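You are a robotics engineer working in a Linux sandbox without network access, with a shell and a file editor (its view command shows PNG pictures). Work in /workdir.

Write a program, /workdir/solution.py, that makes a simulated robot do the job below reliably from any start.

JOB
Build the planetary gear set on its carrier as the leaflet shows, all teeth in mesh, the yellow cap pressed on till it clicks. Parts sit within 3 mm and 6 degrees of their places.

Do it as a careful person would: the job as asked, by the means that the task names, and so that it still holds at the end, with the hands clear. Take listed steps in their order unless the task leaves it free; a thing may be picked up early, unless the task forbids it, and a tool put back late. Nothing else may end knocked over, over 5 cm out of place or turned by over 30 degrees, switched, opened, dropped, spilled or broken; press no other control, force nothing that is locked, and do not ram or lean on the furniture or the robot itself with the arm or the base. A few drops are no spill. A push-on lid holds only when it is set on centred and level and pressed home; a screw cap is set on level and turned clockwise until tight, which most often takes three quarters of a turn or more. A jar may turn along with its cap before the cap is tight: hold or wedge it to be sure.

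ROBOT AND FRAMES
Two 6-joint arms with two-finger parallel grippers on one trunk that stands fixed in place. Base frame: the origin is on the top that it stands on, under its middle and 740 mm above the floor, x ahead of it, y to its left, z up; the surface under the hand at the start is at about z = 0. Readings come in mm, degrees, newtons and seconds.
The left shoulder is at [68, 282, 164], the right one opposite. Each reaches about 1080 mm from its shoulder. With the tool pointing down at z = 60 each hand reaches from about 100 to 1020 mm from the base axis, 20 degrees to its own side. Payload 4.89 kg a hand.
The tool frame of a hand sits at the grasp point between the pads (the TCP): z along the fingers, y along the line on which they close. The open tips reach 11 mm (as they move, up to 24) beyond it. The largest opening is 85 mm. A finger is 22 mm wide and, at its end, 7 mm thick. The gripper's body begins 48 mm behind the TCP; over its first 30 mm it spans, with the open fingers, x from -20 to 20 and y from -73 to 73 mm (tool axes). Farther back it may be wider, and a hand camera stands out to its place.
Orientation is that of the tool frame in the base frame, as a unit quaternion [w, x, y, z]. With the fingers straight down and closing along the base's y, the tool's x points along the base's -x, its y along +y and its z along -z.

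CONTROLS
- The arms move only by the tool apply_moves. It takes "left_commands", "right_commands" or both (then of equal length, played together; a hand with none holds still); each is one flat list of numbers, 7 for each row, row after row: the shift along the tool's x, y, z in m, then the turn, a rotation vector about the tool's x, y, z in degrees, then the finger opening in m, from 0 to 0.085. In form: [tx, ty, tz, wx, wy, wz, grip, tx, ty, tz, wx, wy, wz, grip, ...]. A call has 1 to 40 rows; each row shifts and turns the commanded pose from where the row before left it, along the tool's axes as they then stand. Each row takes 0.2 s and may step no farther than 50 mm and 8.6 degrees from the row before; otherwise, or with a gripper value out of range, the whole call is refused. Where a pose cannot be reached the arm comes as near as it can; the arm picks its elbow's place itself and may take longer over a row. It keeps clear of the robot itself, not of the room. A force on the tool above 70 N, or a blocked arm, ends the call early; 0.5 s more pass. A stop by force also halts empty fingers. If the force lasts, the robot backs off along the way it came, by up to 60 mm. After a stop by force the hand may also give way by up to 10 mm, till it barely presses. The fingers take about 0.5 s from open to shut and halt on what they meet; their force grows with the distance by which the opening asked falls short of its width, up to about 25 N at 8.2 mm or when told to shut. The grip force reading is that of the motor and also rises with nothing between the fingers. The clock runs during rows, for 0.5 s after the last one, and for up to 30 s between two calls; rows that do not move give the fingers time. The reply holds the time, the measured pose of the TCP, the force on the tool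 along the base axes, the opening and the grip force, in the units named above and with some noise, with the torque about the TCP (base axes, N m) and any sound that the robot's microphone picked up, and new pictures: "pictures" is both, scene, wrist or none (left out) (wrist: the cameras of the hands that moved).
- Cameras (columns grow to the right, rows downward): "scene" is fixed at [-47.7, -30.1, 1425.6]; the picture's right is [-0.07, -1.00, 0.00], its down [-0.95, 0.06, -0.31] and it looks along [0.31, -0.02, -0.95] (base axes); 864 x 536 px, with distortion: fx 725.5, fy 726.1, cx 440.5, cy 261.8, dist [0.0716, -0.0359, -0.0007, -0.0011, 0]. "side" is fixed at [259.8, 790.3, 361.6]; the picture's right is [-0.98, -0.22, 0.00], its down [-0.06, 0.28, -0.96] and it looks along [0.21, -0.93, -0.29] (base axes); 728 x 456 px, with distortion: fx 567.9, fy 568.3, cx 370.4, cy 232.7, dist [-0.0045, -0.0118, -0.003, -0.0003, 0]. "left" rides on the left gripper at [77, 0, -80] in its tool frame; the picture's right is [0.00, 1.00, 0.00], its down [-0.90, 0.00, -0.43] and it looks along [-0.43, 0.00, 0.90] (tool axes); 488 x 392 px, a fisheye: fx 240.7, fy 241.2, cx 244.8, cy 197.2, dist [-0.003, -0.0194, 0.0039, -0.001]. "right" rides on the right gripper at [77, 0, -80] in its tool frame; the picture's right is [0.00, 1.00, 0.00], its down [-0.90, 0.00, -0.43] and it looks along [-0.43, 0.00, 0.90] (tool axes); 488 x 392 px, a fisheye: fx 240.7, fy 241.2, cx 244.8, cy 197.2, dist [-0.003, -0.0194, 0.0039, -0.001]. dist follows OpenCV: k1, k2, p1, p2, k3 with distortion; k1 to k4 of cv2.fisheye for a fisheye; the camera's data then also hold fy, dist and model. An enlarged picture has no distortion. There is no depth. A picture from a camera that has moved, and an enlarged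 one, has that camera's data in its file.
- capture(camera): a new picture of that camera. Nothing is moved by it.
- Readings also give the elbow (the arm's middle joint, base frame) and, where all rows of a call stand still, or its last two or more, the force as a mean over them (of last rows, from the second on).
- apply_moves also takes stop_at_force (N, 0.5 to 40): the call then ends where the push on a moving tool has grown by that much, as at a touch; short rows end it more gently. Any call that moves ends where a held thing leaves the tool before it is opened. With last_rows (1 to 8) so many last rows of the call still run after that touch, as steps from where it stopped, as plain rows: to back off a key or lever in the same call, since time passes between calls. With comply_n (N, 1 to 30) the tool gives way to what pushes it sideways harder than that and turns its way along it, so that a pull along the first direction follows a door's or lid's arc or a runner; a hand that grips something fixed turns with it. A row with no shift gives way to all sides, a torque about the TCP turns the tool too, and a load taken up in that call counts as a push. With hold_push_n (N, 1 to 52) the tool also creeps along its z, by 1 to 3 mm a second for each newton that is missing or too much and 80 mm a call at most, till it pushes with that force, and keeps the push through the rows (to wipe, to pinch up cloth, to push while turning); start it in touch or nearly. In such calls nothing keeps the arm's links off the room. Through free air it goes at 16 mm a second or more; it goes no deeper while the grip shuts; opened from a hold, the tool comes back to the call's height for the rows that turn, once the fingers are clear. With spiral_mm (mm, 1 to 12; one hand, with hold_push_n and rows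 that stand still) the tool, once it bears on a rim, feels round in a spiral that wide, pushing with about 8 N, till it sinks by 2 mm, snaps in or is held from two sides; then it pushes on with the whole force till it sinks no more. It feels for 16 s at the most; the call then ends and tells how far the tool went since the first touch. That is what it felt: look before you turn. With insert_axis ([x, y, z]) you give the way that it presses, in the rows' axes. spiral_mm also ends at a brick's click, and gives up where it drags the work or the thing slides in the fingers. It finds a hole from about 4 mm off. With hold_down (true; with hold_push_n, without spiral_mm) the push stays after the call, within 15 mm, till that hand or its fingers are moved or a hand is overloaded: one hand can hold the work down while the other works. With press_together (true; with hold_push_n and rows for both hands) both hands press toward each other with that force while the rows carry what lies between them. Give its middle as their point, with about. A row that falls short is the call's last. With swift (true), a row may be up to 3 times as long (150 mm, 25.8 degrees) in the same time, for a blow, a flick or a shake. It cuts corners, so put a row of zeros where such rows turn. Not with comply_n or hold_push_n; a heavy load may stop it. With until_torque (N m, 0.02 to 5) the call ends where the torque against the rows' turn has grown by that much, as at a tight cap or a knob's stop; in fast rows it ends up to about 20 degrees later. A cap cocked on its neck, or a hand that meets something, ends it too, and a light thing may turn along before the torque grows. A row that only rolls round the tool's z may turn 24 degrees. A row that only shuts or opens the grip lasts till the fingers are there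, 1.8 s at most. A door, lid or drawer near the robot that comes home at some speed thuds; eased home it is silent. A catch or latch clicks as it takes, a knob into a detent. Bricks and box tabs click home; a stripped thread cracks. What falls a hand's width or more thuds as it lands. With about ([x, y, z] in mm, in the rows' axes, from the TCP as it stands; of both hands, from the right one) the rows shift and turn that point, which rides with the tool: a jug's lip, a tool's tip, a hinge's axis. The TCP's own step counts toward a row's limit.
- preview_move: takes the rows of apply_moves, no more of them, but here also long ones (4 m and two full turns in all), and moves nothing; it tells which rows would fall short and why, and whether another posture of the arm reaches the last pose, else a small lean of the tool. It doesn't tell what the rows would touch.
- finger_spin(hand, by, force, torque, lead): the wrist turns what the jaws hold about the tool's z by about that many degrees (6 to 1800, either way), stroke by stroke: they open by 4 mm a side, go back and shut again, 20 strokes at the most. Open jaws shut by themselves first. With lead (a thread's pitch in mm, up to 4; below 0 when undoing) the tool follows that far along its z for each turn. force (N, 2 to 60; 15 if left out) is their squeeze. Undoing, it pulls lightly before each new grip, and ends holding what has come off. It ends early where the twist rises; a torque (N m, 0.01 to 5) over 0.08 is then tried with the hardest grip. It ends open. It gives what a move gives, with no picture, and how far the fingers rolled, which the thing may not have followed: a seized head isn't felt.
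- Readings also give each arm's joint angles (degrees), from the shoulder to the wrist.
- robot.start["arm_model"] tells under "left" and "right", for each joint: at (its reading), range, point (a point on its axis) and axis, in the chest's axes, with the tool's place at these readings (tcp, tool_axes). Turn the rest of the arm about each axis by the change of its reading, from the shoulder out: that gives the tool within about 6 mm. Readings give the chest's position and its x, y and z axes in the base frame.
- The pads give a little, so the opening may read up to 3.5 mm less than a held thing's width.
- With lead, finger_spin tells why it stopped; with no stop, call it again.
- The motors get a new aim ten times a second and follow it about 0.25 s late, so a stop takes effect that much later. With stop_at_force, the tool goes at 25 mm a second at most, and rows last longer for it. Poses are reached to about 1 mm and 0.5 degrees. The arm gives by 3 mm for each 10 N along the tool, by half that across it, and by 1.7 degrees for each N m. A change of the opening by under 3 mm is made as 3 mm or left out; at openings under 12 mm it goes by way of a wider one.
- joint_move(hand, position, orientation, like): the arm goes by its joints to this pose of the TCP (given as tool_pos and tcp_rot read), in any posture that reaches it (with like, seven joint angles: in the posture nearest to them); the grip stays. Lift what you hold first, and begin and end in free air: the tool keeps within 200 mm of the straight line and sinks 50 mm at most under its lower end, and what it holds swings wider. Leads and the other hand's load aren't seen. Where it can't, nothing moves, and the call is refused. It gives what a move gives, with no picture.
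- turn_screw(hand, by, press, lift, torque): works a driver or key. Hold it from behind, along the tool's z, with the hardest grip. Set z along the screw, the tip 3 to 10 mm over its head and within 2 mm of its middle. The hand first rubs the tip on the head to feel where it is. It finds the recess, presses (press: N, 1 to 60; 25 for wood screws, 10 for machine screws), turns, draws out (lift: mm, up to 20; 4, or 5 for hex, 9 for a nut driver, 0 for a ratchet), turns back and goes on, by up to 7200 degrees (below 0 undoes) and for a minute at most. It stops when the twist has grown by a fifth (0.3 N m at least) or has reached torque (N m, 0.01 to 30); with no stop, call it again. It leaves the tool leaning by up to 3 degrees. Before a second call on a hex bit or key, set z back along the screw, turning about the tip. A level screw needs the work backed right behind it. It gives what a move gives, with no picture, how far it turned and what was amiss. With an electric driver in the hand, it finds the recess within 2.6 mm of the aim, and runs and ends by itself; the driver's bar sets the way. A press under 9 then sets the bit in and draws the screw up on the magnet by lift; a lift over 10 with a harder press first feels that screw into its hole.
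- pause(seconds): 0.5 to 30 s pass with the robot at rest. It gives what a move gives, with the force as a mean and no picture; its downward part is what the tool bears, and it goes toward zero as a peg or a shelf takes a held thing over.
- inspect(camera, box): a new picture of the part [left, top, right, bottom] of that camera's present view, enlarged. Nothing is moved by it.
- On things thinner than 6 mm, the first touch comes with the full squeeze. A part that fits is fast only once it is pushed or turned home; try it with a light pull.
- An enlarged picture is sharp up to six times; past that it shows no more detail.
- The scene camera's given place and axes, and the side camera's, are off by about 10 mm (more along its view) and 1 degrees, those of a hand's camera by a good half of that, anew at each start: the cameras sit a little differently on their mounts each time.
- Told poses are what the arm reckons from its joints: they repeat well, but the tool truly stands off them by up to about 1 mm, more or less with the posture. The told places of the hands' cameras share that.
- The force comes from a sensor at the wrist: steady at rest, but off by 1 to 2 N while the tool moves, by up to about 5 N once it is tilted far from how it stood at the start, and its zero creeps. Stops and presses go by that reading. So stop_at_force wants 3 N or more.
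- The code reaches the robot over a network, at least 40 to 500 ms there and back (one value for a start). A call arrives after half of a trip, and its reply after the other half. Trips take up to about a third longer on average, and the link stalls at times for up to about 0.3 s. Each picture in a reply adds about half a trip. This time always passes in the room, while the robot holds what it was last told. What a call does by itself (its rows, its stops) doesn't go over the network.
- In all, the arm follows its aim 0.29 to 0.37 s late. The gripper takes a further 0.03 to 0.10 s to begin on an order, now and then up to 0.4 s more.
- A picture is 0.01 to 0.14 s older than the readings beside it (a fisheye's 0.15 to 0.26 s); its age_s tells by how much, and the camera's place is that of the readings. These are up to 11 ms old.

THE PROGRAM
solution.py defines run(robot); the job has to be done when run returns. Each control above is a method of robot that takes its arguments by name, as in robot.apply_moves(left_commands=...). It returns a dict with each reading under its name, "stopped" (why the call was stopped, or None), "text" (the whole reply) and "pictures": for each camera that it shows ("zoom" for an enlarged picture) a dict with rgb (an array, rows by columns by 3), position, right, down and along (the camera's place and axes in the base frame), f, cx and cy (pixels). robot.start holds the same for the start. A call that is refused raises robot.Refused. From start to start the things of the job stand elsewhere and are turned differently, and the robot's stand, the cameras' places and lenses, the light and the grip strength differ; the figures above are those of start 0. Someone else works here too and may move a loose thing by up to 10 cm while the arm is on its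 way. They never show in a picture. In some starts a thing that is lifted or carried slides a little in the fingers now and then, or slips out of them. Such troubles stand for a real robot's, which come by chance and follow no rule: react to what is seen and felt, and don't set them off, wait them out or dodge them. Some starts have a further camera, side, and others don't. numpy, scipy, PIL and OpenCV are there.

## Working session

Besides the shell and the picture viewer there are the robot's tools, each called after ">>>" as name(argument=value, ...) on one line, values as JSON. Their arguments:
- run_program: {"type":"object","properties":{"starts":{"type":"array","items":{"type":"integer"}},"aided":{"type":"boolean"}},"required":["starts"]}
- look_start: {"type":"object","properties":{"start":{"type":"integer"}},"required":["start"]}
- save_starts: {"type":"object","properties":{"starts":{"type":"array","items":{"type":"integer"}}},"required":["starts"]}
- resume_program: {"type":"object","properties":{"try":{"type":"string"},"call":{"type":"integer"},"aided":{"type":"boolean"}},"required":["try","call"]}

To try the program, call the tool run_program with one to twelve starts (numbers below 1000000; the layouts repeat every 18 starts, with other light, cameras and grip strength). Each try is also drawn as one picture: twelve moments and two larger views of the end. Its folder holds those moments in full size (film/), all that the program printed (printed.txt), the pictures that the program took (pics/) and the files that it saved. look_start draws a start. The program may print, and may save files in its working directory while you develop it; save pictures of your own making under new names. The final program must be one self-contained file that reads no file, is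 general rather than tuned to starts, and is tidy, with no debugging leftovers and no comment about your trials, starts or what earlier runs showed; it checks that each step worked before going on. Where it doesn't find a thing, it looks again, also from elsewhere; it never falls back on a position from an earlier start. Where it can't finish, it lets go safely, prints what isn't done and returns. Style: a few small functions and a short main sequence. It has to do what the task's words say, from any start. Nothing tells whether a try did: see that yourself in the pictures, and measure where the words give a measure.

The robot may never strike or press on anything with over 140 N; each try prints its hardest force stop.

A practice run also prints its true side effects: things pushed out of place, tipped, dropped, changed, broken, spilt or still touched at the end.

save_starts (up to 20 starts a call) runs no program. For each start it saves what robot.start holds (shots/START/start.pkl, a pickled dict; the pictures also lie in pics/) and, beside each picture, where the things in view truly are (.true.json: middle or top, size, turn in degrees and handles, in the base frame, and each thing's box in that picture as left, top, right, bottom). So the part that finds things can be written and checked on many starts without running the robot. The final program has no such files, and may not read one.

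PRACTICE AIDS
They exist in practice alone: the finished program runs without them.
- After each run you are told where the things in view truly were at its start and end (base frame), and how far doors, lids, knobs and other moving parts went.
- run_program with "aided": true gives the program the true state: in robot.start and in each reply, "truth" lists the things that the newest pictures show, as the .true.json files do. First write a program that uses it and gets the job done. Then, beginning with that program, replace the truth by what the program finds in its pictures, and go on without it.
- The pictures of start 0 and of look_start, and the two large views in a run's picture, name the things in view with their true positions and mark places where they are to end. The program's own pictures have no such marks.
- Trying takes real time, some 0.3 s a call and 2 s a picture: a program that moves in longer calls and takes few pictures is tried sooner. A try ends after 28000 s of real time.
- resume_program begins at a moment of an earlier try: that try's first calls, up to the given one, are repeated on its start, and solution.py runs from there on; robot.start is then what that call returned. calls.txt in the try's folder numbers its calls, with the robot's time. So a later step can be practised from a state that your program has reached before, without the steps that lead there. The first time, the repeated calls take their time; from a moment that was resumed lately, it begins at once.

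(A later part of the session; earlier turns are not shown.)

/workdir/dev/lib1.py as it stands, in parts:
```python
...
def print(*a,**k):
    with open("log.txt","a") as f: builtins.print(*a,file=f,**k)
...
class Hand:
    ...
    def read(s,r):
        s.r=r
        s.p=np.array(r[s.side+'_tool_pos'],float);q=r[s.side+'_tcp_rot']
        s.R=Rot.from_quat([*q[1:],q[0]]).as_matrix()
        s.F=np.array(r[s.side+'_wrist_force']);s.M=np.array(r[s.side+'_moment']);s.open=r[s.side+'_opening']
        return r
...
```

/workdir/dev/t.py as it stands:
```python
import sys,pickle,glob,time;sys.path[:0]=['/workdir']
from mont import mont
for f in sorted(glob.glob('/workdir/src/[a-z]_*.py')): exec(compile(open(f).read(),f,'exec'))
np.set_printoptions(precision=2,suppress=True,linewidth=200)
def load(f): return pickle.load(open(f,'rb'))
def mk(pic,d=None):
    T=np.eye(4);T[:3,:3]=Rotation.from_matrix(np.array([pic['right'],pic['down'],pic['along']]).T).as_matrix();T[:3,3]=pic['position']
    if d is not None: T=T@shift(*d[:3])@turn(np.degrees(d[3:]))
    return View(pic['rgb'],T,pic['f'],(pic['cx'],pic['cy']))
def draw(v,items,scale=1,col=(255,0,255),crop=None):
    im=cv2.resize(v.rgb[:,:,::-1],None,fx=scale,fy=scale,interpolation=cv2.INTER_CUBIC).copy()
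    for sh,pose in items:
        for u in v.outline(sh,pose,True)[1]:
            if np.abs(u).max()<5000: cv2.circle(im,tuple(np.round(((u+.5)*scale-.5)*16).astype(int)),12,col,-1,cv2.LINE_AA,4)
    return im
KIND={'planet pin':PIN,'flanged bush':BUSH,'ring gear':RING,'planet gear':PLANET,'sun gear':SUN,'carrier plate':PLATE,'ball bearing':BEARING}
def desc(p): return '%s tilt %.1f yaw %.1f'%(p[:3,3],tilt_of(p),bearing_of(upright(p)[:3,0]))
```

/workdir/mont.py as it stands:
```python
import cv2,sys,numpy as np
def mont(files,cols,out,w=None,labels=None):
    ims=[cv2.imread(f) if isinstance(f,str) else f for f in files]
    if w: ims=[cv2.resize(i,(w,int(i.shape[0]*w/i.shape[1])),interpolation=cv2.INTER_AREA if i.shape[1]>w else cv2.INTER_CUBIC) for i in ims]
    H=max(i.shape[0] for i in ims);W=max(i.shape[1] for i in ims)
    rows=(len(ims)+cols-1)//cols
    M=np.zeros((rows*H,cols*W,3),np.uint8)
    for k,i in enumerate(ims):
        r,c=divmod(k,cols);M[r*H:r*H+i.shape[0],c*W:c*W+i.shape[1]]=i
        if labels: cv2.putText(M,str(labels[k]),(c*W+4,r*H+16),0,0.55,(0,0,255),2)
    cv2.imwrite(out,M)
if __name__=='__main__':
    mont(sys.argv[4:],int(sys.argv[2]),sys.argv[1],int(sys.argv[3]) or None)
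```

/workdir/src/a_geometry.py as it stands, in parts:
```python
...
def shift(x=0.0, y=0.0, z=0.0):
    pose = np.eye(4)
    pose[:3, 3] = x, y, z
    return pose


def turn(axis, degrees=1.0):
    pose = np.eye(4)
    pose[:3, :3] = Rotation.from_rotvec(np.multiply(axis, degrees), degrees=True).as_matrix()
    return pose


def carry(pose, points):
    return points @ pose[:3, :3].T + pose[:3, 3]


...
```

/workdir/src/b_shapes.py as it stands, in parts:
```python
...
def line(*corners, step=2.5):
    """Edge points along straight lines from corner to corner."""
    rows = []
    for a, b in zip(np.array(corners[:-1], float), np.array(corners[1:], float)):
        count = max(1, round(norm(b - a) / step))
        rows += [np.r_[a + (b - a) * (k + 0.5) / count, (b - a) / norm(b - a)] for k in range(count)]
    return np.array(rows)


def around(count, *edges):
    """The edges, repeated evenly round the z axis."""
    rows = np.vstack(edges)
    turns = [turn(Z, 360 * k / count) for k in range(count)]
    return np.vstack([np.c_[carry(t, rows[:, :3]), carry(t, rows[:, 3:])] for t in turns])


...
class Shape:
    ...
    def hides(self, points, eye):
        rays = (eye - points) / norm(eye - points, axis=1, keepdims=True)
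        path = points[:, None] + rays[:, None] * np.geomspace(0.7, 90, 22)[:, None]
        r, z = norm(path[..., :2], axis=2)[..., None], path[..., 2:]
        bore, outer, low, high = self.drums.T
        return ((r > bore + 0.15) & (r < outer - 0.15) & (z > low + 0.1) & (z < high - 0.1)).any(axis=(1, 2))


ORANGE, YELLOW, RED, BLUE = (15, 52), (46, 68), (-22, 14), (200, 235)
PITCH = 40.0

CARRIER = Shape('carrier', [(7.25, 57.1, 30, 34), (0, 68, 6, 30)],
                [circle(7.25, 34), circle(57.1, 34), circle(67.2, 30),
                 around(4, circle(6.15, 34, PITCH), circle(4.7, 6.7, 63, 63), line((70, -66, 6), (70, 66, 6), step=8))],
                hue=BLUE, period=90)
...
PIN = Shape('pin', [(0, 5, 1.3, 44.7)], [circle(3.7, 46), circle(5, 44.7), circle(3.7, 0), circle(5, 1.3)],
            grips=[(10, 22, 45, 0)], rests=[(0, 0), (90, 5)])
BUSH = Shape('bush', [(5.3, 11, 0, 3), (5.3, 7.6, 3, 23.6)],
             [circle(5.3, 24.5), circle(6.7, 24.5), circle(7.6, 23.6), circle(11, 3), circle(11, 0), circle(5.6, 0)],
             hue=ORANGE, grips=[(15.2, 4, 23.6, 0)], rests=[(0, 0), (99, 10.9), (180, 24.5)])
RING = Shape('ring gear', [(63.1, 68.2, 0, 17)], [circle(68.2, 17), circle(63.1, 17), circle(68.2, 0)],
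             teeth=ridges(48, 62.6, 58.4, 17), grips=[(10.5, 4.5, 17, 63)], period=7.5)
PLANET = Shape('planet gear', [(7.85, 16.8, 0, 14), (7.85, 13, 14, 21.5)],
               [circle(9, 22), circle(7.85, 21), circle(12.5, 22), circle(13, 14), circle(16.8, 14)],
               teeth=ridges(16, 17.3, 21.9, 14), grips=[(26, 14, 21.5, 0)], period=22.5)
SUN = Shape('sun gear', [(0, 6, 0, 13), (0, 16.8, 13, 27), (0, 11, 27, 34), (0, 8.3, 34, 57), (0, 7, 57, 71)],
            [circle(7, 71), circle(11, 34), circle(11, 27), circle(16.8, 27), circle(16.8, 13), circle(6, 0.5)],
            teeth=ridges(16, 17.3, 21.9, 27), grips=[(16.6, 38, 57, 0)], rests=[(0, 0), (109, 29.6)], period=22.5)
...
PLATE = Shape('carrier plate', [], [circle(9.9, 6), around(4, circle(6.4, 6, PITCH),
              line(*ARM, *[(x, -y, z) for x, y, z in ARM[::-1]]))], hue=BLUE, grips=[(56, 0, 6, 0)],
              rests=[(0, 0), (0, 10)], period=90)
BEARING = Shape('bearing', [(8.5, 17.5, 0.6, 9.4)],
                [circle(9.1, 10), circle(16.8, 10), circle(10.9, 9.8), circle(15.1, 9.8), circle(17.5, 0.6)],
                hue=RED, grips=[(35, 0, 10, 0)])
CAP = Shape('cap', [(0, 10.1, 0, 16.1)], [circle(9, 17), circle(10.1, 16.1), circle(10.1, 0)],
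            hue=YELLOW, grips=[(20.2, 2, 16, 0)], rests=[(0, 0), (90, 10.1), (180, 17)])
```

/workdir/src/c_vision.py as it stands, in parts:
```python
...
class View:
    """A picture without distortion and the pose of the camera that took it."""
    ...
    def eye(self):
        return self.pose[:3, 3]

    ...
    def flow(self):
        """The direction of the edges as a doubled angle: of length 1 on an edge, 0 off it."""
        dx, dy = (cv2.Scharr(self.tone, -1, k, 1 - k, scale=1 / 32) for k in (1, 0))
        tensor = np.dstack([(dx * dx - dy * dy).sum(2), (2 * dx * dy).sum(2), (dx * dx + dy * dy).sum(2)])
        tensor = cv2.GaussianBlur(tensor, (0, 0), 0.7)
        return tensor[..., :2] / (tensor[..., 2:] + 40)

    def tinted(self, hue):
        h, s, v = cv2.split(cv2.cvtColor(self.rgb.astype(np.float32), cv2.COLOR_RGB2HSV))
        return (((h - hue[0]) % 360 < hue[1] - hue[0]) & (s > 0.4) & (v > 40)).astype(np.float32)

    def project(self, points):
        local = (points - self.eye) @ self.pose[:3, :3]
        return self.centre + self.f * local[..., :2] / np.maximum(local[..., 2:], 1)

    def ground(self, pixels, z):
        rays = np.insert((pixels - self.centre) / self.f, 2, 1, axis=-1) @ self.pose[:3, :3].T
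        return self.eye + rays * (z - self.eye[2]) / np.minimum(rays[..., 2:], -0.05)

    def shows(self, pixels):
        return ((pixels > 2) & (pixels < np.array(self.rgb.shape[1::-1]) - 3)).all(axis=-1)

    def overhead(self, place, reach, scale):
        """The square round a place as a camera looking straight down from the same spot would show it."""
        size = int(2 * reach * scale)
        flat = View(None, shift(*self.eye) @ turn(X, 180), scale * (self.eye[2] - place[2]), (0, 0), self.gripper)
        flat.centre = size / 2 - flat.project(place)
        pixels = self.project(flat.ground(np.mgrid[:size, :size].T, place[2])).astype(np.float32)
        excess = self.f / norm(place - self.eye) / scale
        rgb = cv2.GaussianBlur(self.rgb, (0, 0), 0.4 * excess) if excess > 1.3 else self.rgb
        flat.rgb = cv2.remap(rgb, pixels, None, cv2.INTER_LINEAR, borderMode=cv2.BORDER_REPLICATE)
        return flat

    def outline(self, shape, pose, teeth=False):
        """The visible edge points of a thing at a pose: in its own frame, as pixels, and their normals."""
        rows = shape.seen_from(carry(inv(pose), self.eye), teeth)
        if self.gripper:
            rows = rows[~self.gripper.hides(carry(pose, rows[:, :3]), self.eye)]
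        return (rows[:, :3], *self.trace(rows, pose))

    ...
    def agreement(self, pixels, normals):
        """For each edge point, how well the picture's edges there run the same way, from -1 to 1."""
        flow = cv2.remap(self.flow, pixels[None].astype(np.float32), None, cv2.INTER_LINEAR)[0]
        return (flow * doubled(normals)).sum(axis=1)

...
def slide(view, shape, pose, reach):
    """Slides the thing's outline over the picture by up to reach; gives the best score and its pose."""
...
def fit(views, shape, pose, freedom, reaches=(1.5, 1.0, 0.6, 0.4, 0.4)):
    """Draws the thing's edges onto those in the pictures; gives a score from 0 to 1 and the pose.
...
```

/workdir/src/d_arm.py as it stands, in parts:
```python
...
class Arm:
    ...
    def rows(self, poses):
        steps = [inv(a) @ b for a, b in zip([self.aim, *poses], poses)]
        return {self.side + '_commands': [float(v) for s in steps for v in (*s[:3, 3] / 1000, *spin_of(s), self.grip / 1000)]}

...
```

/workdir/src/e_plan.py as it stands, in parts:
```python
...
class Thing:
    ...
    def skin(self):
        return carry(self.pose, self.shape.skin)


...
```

```bash
cd /workdir; grep -n -B4 -A1 't516' runs/012_start0/log.txt | cut -c1-200;  grep -n -B4 't559' runs/012_start0/log.txt | cut -c1-200; cd runs/012_start0; ls *.jpg | tail -22 | tr '\n' ' '; python3 ../../mont.py /workdir/v/a.png 4 488 $(ls p*.jpg | tail -11| head -7) $(ls p*.jpg | tail -1)
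```

```text
142-   r t513 [ 384.3 -139.2  124.4] miss [-0.26  0.38  1.08  0.25 -0.16  0.04] F [-0.1  0.3  1.7] M [-0.02, 0.08, -0.01] open 26.0 24.7  
143-   shot p028_held
144-held 0.45 [ 0.53  0.18 38.17] tilt 2.4 yaw -130.1
145-   r t515 [ 386.1 -138.5  121.5] miss [-0.3   1.75  9.13  0.37  0.09 -0.12] F [-2.9  2.2 20.9] M [0.09, 0.33, 0.0] open 26.0 24.4  
146:   r t516 [ 385.9 -139.4  121.9] miss [-0.5   0.85 50.53  0.26  0.05 -0.11] F [-0.3  0.7  3.1] M [0.01, 0.12, -0.01] open 26.0 24.6 stopped in row 3 (right hand): the force on the tool changed by 
147-  down [ 0.67 -0.94 46.53]
180-   l t555 [383.3 -99.6 115.3] miss [-0.47 -0.21  0.09  0.08  0.1  -0.09] F [-0.2  0.4 -1.3] M [-0.06, -0.01, 0.02] open 16.4 24.3  
181-   shot p035_held
182-held 0.54 [-0.17 -0.27 63.5 ] tilt 0.4 yaw 178.3
183-   l t557 [384.4 -98.7 104.9] miss [ 0.11  0.15 -0.06 -0.11 -0.18  0.01] F [-0.5  0.  -1.7] M [-0.01, -0.04, 0.02] open 16.4 24.9  
184:   l t559 [384.2 -99.6  97.8] miss [-0.09 -0.75 14.84 -0.18 -0.27  0.01] F [ 1.  -0.1 -0.5] M [-0.04, -0.05, 0.02] open 16.4 24.6 stopped in row 6 (left hand): the force on the tool changed by as 
p019_planet_gear.jpg p020_planet_gear.jpg p021_gripped.jpg p022_held.jpg p023_placed.jpg p024_placed.jpg p025_planet_gear.jpg p026_planet_gear.jpg p027_gripped.jpg p028_held.jpg p029_stuck.jpg p030_placed.jpg p031_placed.jpg p032_sun_gear.jpg p033_sun_gear.jpg p034_gripped.jpg p035_held.jpg p036_stuck.jpg p037_stuck.jpg p038_stuck.jpg p039_placed.jpg p040_placed.jpg 
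```

View /workdir/v/a.png

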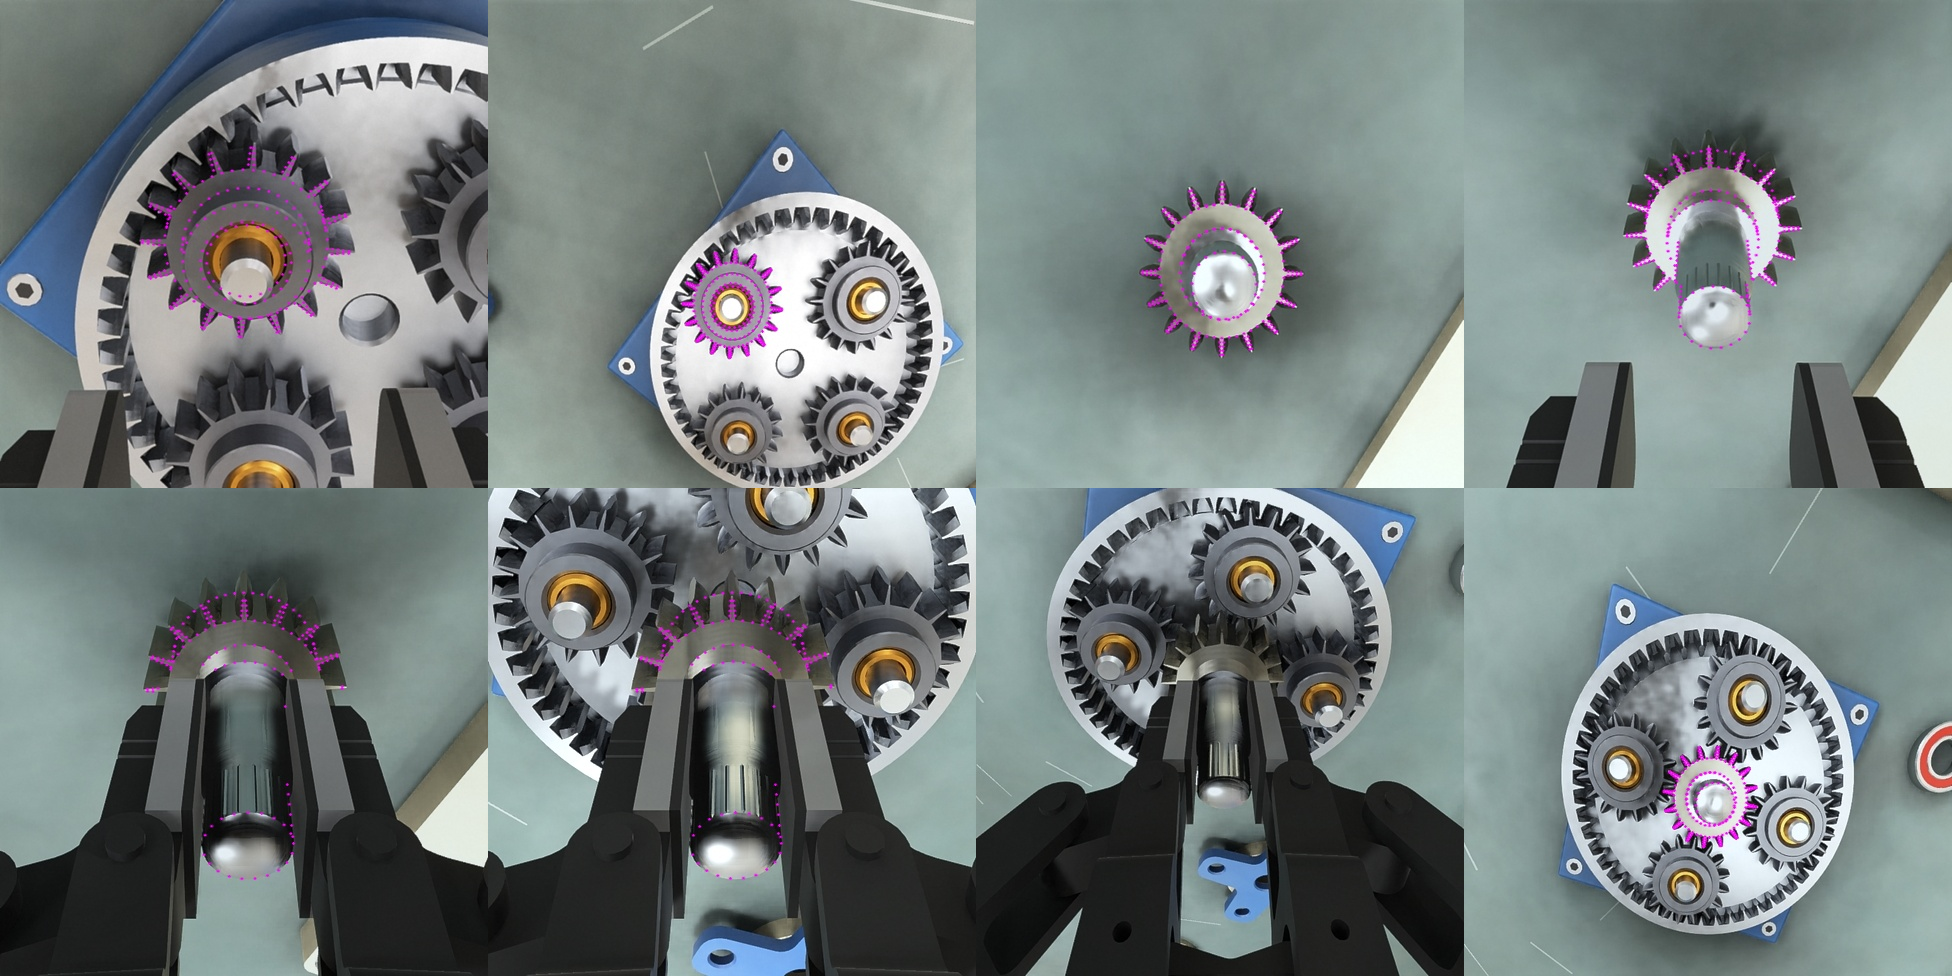

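```bash
cd /workdir; awk '/PLAN ring/{n++} n<1' runs/012_start0/log.txt | cut -c1-200 | head -40;  grep -n -B9 't513' runs/012_start0/log.txt | cut -c1-200; cd runs/012_start0;  python3 ../../mont.py /workdir/v/a.png 4 488 p024*.jpg p027*.jpg p028*.jpg p029*.jpg
```

```text
   r t359 [ 460.5 -420.3  340.5] miss [ 0.3  -0.3   0.5  -0.11 -0.11 -0.  ] F [ 0.5  0.5 -0.3] M [-0.08, 0.05, 0.0] open 85.2 0.0  
   l t364 [461.2 419.6 340.7] miss [ 1.   -0.4   0.7   0.34 -0.46 -0.34] F [ 0.  -0.2  0.1] M [0.05, 0.01, 0.03] open 85.2 0.2  
133-   shot p026_planet_gear
134-both 0.84 [257.82  -0.65  -0.26] tilt 0.1 yaw -164.9
135-   r t503 [257.8  -0.4  63.3] miss [-0.02  0.25  0.05 -0.12  0.2  -0.23] F [0.8 0.5 0.2] M [-0.06, 0.07, 0.0] open 34.5 0.1  
136-   r t505 [257.8  -0.3  37.8] miss [-0.02  0.35 -0.45  0.18 -0.29 -0.23] F [0.5 0.1 0.2] M [-0.02, 0.04, 0.0] open 34.5 0.0  
137-   r t507 [257.6  -0.3  38.5] miss [-0.22  0.35  0.25  0.24 -0.39 -0.23] F [-0.1  0.2  1.7] M [-0.01, 0.08, 0.0] open 26.0 24.8  
138-   shot p027_gripped
139-hold [ 0.5   0.03 38.06] tilt 0.3 yaw -132.4 | 0.44 [ 0.47  0.78 38.11] tilt 0.1 yaw -130.5
140-   r t509 [257.5  -0.4  53. ] miss [-0.32  0.25 -0.25  0.24 -0.39 -0.23] F [ 0.7  0.3 -1.6] M [-0.04, 0.08, -0.02] open 26.0 24.6  
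141-   r t510 [257.5  -0.9  78.1] miss [-0.32 -0.25 -0.15  0.18 -0.29 -0.23] F [ 0.7  0.4 -1.5] M [-0.04, 0.09, -0.02] open 26.0 24.4  
142:   r t513 [ 384.3 -139.2  124.4] miss [-0.26  0.38  1.08  0.25 -0.16  0.04] F [-0.1  0.3  1.7] M [-0.02, 0.08, -0.01] open 26.0 24.7  
```

View /workdir/v/a.png

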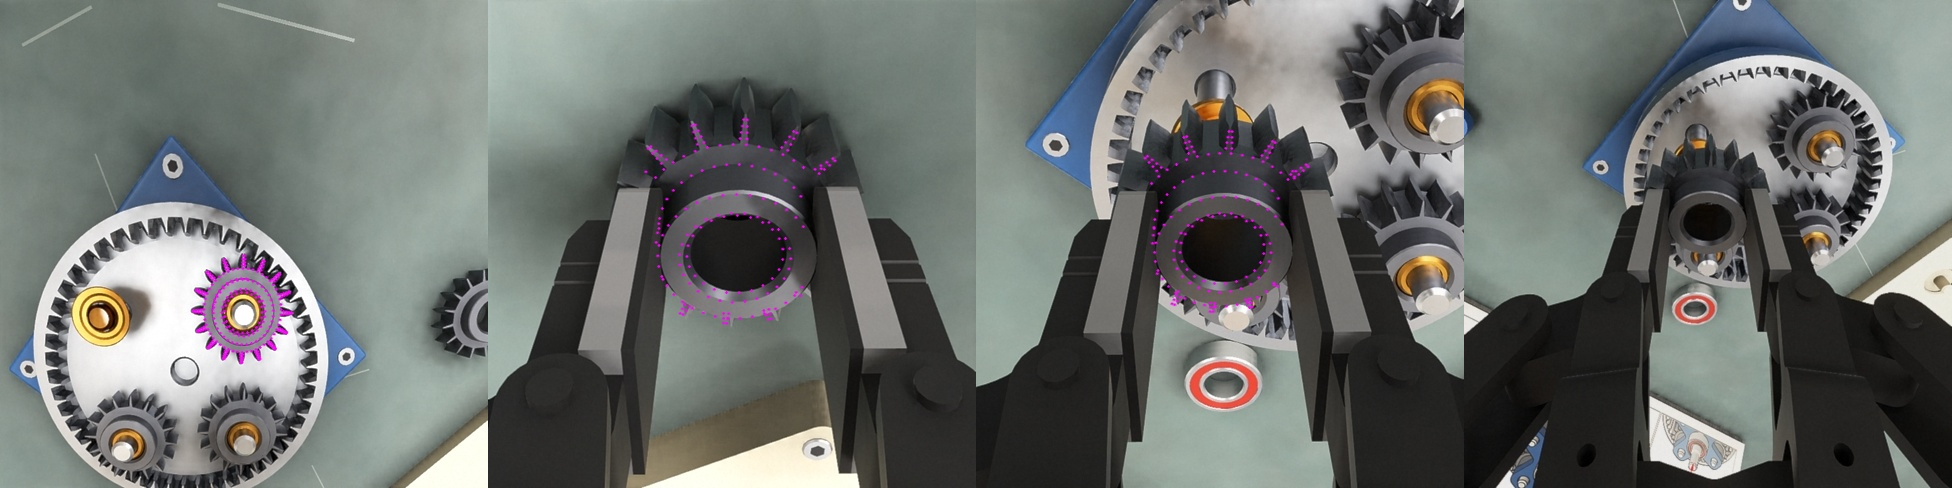

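```bash
cd /workdir; head -8 runs/012_start0/calls.txt; sed -n '212,222p' runs/012_start0/calls.txt; ls runs/012_start0/pics | head; ls runs/012_start0/film; python3 mont.py v/a.png 2 864 $(ls runs/012_start0/pics/*scene*.png | head -2)
```

```text
1 2.8 s apply_moves
2 5.5 s apply_moves
3 5.7 s capture
4 11.2 s apply_moves
5 11.4 s inspect
6 15.8 s apply_moves
7 16.0 s inspect
8 19.7 s apply_moves
212 349.5 s apply_moves
213 349.8 s inspect
214 351.4 s apply_moves
215 352.6 s apply_moves
216 355.9 s apply_moves
217 356.1 s capture
218 356.4 s capture
219 356.6 s capture
220 358.6 s apply_moves
221 364.5 s apply_moves
222 364.6 s capture
253_left.json
253_left.png
254_right.json
254_right.png
255_scene.json
255_scene.png
258_scene.json
258_scene.png
261_zoom.json
261_zoom.png
00_353s.png
01_357s.png
02_365s.png
03_385s.png
04_405s.png
05_428s.png
06_476s.png
07_501s.png
08_529s.png
09_557s.png
10_596s.png
11_623s.png
```

View /workdir/v/a.png

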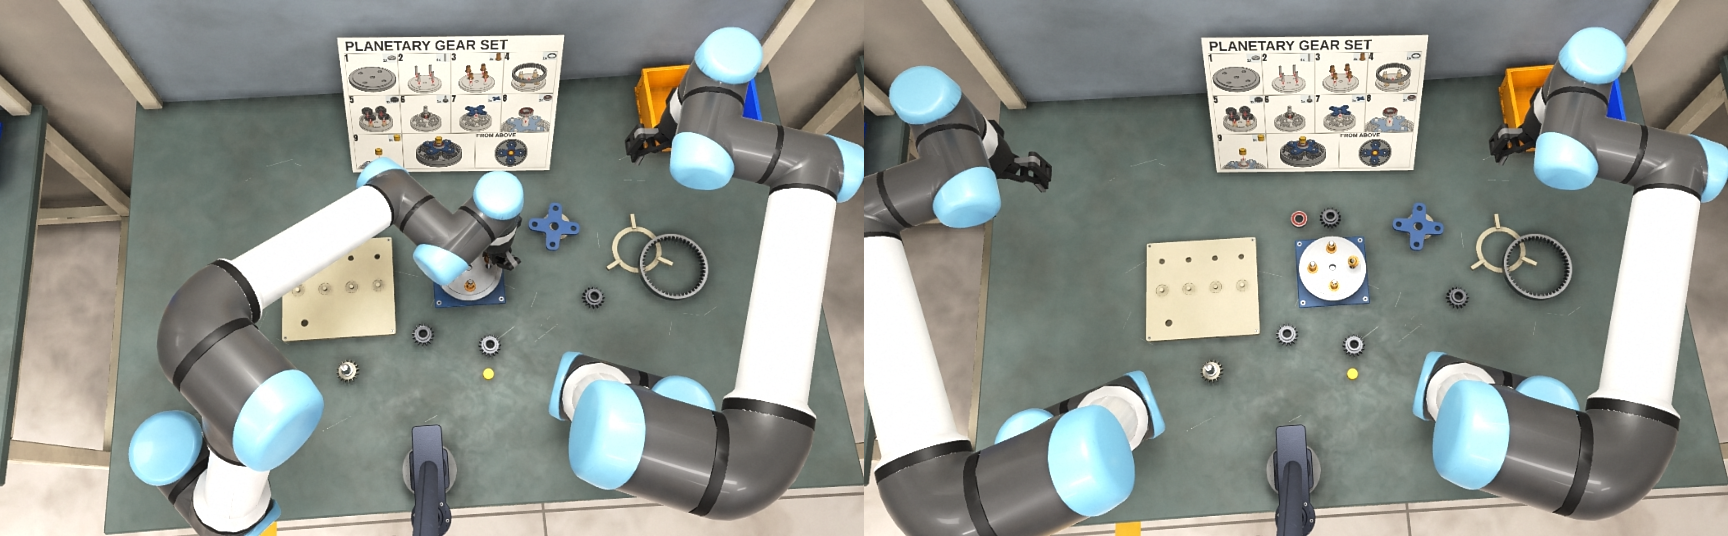

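```bash
cd /workdir; python3 - <<'E'
s=open('src/c_vision.py').read()
s=s.replace("""        flat.rgb = cv2.remap(rgb, pixels, None, cv2.INTER_LINEAR, borderMode=cv2.BORDER_REPLICATE)
        return flat
""","""        flat.rgb = cv2.remap(rgb, pixels, None, cv2.INTER_LINEAR, borderMode=cv2.BORDER_REPLICATE)
        outside = ~self.shows(pixels)
        flat.flow[outside], flat.rgb[outside] = 0, 0
        return flat
""")
s+='''def postures(shape, place, rests, step=15):
    """The poses in which a thing could rest with its middle over a place on a flat top."""
    for tilt, height in rests:
        if tilt % 180:
            yaws = np.arange(0, 180 if shape is PIN else 360, step)
        else:
            yaws = [0] if not shape.period else np.arange(0, shape.period, min(shape.period / 3, 130 / shape.size))
        for yaw in yaws:
            pose = turn(Z, yaw) @ turn(Y, tilt)
            yield shift(*place[:2] - carry(pose, shape.middle)[:2], place[2] + height) @ pose


def tint(view, shape, pose):
    """How much of the thing's colour there is where it would show, from 0 to 1."""
    pixels = view.project(carry(pose, shape.skin[::5]))
    low, high = np.maximum(pixels.min(axis=0), 0).astype(int), np.maximum(pixels.max(axis=0), 0).astype(int)
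    patch = View(view.rgb[low[1]:high[1] + 1, low[0]:high[0] + 1], view.pose, view.f, view.centre)
    return min(1.0, patch.tinted(shape.hue).mean() / 0.12) if patch.rgb.size else 0.0


def spots(flat, shape):
    """The pixels of an overhead picture round which its colour or its edges hint at this kind of thing."""
    cue = flat.tinted(shape.hue) if shape.hue else norm(flat.flow, axis=2) * (1 - flat.tinted((0, 360)))
    width = min(shape.size, 40) * flat.f / flat.eye[2] * (0.5 if shape.hue or shape is RING else 0.25)
    cue = cv2.GaussianBlur(cue, (0, 0), width)
    peaks = (cue == cv2.dilate(cue, np.ones((int(3 * width), int(3 * width))))) & (cue > 0.08)
    return np.argwhere(peaks)[:, ::-1]


def guess(flat, shape, poses, reach):
    """The best of some poses, each slid over an overhead picture: its score and where it came to lie."""
    return max((slide(flat, shape, pose, reach) for pose in poses), key=lambda found: found[0])


'''
open('src/c_vision.py','w').write(s)
s=open('src/b_shapes.py').read()
s=s.replace("rests=[(0, 0), (0, 10)], period=90)","period=90,\n              body=[around(4, line((0, 0, 0), (50, 0, 0)))])").replace("grips=[(56, 0, 6, 0)],\n              period=90,","grips=[(56, 0, 6, 0)], period=90,")
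open('src/b_shapes.py','w').write(s)
E
cat > dev/t3.py <<'E'
exec(open('/workdir/dev/t.py').read())
import collections
S=collections.defaultdict(lambda:([],[]));out=[]
for f in sorted(glob.glob('/workdir/runs/00[89]_start*/survey.pkl'))[int(sys.argv[1]):int(sys.argv[2])]:
    d=load(f);T=d['truth'];pins=sorted([t['centre'] for t in T if t['name']=='planet pin'],key=lambda c:c[1])
    car=np.array([pins[0][0]-43,pins[0][1]-184]);t0=time.time()
    for k,z in enumerate(d['Z']+d['HZ']):
        v=mk(z);g=v.ground(np.array([[0,0],[v.rgb.shape[1],0],[0,v.rgb.shape[0]],v.rgb.shape[1::-1]]),0)
        lo=np.maximum(g.min(0)[:2],(-60,-650));hi=np.minimum(g.max(0)[:2],(700,650))
        flat=v.overhead(np.r_[(lo+hi)/2,0],(hi-lo).max()/2,1.25)
        for sh in (CARRIER,RING,PLATE,PLANET,SUN,BUSH,BEARING,CAP):
            for u in spots(flat,sh):
                p=flat.ground(u,sh.height/2)
                if p[0]>car[0]+215 and abs(p[1]-car[1]-70)<330 or p[0]<-40 or abs(p[1])>620: continue
                p[2]=12 if abs(p[0]-car[0]+19)<102 and abs(p[1]-car[1]-265)<113 and sh is not CARRIER else 0
                s,pose=guess(flat,sh,postures(sh,p,sh.rests[:1]),{CARRIER:90,RING:85}.get(sh,22))
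                if s<.15: continue
                s2,pose=fit([v],sh,pose,(5,5,10,3,3,5),(2.5,2,1.5,1))
                if sh.hue: s2*=tint(flat,sh,pose)
                m=carry(pose,sh.middle)
                tr=[t['centre'] for t in T if KIND[t['name']] is sh] if sh not in(CARRIER,CAP) else [car] if sh is CARRIER else [m]
                e=min([norm(m[:2]-np.array(t)[:2]) for t in tr] or [999])
                full=v.shows(v.outline(sh,pose)[1]).mean()
                S[sh.name,'scene' if k<4 else 'hand'][0 if e<33 else 1].append((s2,s,f[-14:-11],k,m.round(),full))
    print(f,'%.1f'%(time.time()-t0))
for k,(a,b) in sorted(S.items()):
    a=[x for x in a if x[5]>.9]
    print(k,'true',len(a),np.percentile([x[0] for x in a] or [0],[0,10,30,50,100]),'false',len(b),[(round(float(x[0]),2),round(x[1],2),*x[2:5]) for x in sorted(b,key=lambda x:-x[0])[:3]])
pickle.dump(dict(S),open('/tmp/S.pkl','wb'))
E
python3 dev/t3.py 0 13
```

```text
Still running in the background as job /tmp/bash_jobs.1000/8864f62573f9 (pid 2482).
```

```bash
cd /workdir; cat /tmp/bash_jobs.1000/8864f62573f9/stdout; kill -- -$(cat /tmp/bash_jobs.1000/8864f62573f9/pid); timeout 300 python3 -m cProfile -s tottime dev/t3.py 0 1 2>&1 | cut -c1-220 | head -40
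```

```text
/workdir/runs/008_start108/survey.pkl 40.2
('bearing', 'hand') true 2 [0.88 0.88 0.89 0.9  0.93] false 0 []
('bearing', 'scene') true 2 [0.96 0.96 0.96 0.96 0.96] false 0 []
('bush', 'hand') true 9 [0.69 0.74 0.77 0.81 0.85] false 5 [(0.59, 0.55, '108', 10, array([ 169., -116.,    4.])), (0.43, 0.4, '108', 11, array([ 169., -123.,    4.])), (0.39, 0.32, '108', 6, array([ 170., -122.,    2.])
('bush', 'scene') true 9 [0.75 0.81 0.84 0.87 0.88] false 22 [(0.65, 0.62, '108', 3, array([ 155., -116.,  -19.])), (0.64, 0.61, '108', 1, array([ 155., -116.,  -17.])), (0.21, 0.19, '108', 3, array([ 712., -590.,   12.]
('cap', 'hand') true 5 [0.12 0.3  0.61 0.81 0.89] false 0 []
('cap', 'scene') true 8 [0.87 0.87 0.88 0.88 0.94] false 0 []
('carrier', 'hand') true 2 [0.18 0.19 0.19 0.19 0.19] false 0 []
('carrier', 'scene') true 0 [0. 0. 0. 0. 0.] false 1 [(0.18, 0.2, '108', 3, array([ 456., -274.,    7.]))]
('carrier plate', 'hand') true 2 [0.84 0.85 0.85 0.86 0.88] false 1 [(0.07, 0.2, '108', 9, array([462., -35.,   9.]))]
('carrier plate', 'scene') true 1 [0.84 0.84 0.84 0.84 0.84] false 0 []
('planet gear', 'hand') true 14 [0.46 0.54 0.55 0.58 0.75] false 50 [(0.35, 0.35, '108', 6, array([195., 151.,  20.])), (0.35, 0.36, '108', 6, array([195., 151.,  20.])), (0.33, 0.34, '108', 7, array([198., 158.,  28.]))
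('planet gear', 'scene') true 14 [0.55 0.55 0.56 0.57 0.6 ] false 52 [(0.38, 0.43, '108', 0, array([181., 160.,  20.])), (0.38, 0.41, '108', 1, array([182., 158.,  29.])), (0.35, 0.31, '108', 2, array([236.,  72.,  -8.])
('ring gear', 'hand') true 2 [0.26 0.27 0.28 0.29 0.33] false 4 [(0.23, 0.21, '108', 9, array([389., -91.,  10.])), (0.22, 0.19, '108', 9, array([389., -90.,   9.])), (0.21, 0.19, '108', 9, array([389., -90.,   8.]))]
('ring gear', 'scene') true 2 [0.47 0.47 0.47 0.47 0.47] false 8 [(0.23, 0.24, '108', 3, array([376., -91.,  12.])), (0.23, 0.21, '108', 3, array([376., -91.,  12.])), (0.23, 0.23, '108', 3, array([376., -91.,  12.]))]
('sun gear', 'hand') true 2 [0.38 0.39 0.4  0.41 0.44] false 34 [(0.53, 0.34, '108', 9, array([262.,   6.,  17.])), (0.51, 0.38, '108', 11, array([ 311., -341.,   25.])), (0.51, 0.42, '108', 8, array([ 318., -343.,   25.
('sun gear', 'scene') true 2 [0.39 0.4  0.4  0.41 0.43] false 31 [(0.62, 0.63, '108', 1, array([ 219., -122.,   53.])), (0.61, 0.62, '108', 3, array([ 219., -123.,   53.])), (0.55, 0.55, '108', 3, array([248.,   5.,  47.
         11013349 function calls (10966353 primitive calls) in 40.667 seconds

   Ordered by: internal time

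   ncalls  tottime  percall  cumtime  percall filename:lineno(function)
     8574   18.231    0.002   18.231    0.002 {matchTemplate}
    10326    3.408    0.000    6.075    0.001 b_shapes.py:68(hides)
   115202    2.669    0.000    2.669    0.000 {method 'reduce' of 'numpy.ufunc' objects}
      144    1.794    0.012    1.794    0.012 {GaussianBlur}
   229739    1.683    0.000    2.342    0.000 _index_tricks_impl.py:344(__getitem__)
   371833    1.565    0.000    3.708    0.000 _linalg.py:2623(norm)
    35221    1.133    0.000    4.032    0.000 b_shapes.py:9(line)
     8574    0.871    0.000    0.871    0.000 {warpAffine}
    40838    0.767    0.000    0.780    0.000 c_vision.py:29(project)
      170    0.609    0.004    0.819    0.005 c_vision.py:25(tinted)
    10326    0.519    0.000   11.072    0.001 b_shapes.py:57(seen_from)
     3006    0.398    0.000    0.583    0.000 c_vision.py:33(ground)
     8574    0.365    0.000   31.062    0.004 c_vision.py:99(slide)
    31969    0.332    0.000    0.398    0.000 a_geometry.py:28(turn)
     8574    0.325    0.000    0.325    0.000 {method 'at' of 'numpy.ufunc' objects}
    68764    0.292    0.000    0.292    0.000 a_geometry.py:34(carry)
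  1045114    0.291    0.000    0.291    0.000 {built-in method numpy.array}
    16866    0.281    0.000    1.088    0.000 c_vision.py:60(trace)
```

```bash
cd /workdir; python3 - <<'E'
s=open('src/b_shapes.py').read()
s=s.replace('''        count = max(1, round(norm(b - a) / step))
        rows += [np.r_[a + (b - a) * (k + 0.5) / count, (b - a) / norm(b - a)] for k in range(count)]
    return np.array(rows)''','''        count = max(1, round(norm(b - a) / step))
        points = a + np.outer(np.arange(count) + 0.5, (b - a) / count)
        rows.append(np.hstack([points, 0 * points + (b - a) / norm(b - a)]))
    return np.vstack(rows)''')
s=s.replace('''        rays = (eye - points) / norm(eye - points, axis=1, keepdims=True)
        path = points[:, None] + rays[:, None] * np.geomspace(0.7, 90, 22)[:, None]
        r, z = norm(path[..., :2], axis=2)[..., None], path[..., 2:]
        bore, outer, low, high = self.drums.T
        return ((r > bore + 0.15) & (r < outer - 0.15) & (z > low + 0.1) & (z < high - 0.1)).any(axis=(1, 2))
''','''        """Which of the points lie behind the thing's own body."""
        rays = (eye - points) / norm(eye - points, axis=1, keepdims=True)
        x, y, z = points.T[:, None] + rays.T[:, None] * SIGHT_STEPS[:, None]
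        r, hidden = np.sqrt(x * x + y * y), np.zeros(z.shape, bool)
        for bore, outer, low, high in self.drums:
            hidden |= (r > bore + 0.15) & (r < outer - 0.15) & (z > low + 0.1) & (z < high - 0.1)
        return hidden.any(axis=0)
''').replace("PITCH = 40.0\n","PITCH = 40.0\nSIGHT_STEPS = np.geomspace(0.7, 90, 22)\n")
s=s.replace("(r > bore + 0.15)","(r > 1.02 * bore)")
open('src/b_shapes.py','w').write(s)
E
cat > dev/t4.py <<'E'
exec(open('/workdir/dev/t.py').read())
out=[];R={}
for f in sorted(glob.glob('/workdir/runs/00[89]_start*/survey.pkl')):
    d=load(f);T=d['truth']
    for k,z in enumerate(d['Z']+d['HZ']):
        v=mk(z)
        for t in T:
            sh=KIND[t['name']]
            if sh not in(SUN,PLANET) or t['tilt']>5: continue
            c=np.array(t['centre']);u=v.project(c)
            if not ((u>60).all() and (u<np.array(v.rgb.shape[1::-1])-60).all()): continue
            flat=v.overhead(c,75,1.5);r=[]
            for m in(PLANET,SUN):
                s,pose=guess(flat,m,postures(m,np.r_[c[:2],t['foot_top_z'][0]],m.rests[:1]),32)
                s2,pose=fit([v],m,pose,(5,5,.5,.5,.5,5),(2,1.5,1,1))
                r+=[s,s2,v.agreement(*v.outline(m,pose)[1:]).mean()]
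            if max(r[0],r[3])>.33:R.setdefault((sh.name,'scene' if k<4 else 'hand'),[]).append(r)
for k,r in sorted(R.items()):
    r=np.array(r);print(k,len(r));print(np.percentile(np.c_[r,r[:,:3]-r[:,3:]],[0,5,50,95,100],axis=0))
E
time python3 dev/t4.py
```

```text
('planet gear', 'hand') 91
[[0.45 0.44 0.65 0.28 0.25 0.21 0.09 0.09 0.16]
 [0.54 0.53 0.67 0.32 0.31 0.26 0.15 0.12 0.26]
 [0.68 0.64 0.75 0.42 0.41 0.33 0.25 0.22 0.42]
 [0.75 0.77 0.79 0.54 0.56 0.52 0.3  0.29 0.47]
 [0.79 0.8  0.83 0.56 0.59 0.6  0.31 0.35 0.52]]
('planet gear', 'scene') 66
[[ 0.62  0.55  0.67  0.26  0.25  0.26  0.04 -0.02 -0.01]
 [ 0.63  0.56  0.71  0.4   0.38  0.29  0.07  0.04  0.07]
 [ 0.69  0.65  0.75  0.49  0.45  0.38  0.21  0.2   0.38]
 [ 0.77  0.76  0.8   0.64  0.64  0.69  0.26  0.26  0.43]
 [ 0.78  0.77  0.81  0.66  0.69  0.76  0.4   0.47  0.44]]
('sun gear', 'hand') 16
[[ 0.32  0.32  0.31  0.38  0.38  0.35 -0.15 -0.16 -0.1 ]
 [ 0.35  0.32  0.34  0.4   0.39  0.38 -0.14 -0.16 -0.1 ]
 [ 0.43  0.4   0.48  0.55  0.52  0.5  -0.09 -0.09 -0.04]
 [ 0.55  0.53  0.55  0.6   0.58  0.54 -0.01 -0.04  0.03]
 [ 0.56  0.56  0.56  0.61  0.59  0.59 -0.   -0.03  0.05]]
('sun gear', 'scene') 15
[[ 0.36  0.32  0.21  0.45  0.39  0.33 -0.14 -0.12 -0.13]
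 [ 0.37  0.35  0.25  0.47  0.42  0.36 -0.13 -0.11 -0.13]
 [ 0.55  0.53  0.48  0.57  0.53  0.48 -0.05 -0.01 -0.  ]
 [ 0.64  0.63  0.61  0.65  0.63  0.68  0.02  0.02  0.07]
 [ 0.65  0.63  0.61  0.66  0.64  0.68  0.03  0.05  0.11]]
real	0m12.494s
user	0m12.341s
sys	0m0.303s
```

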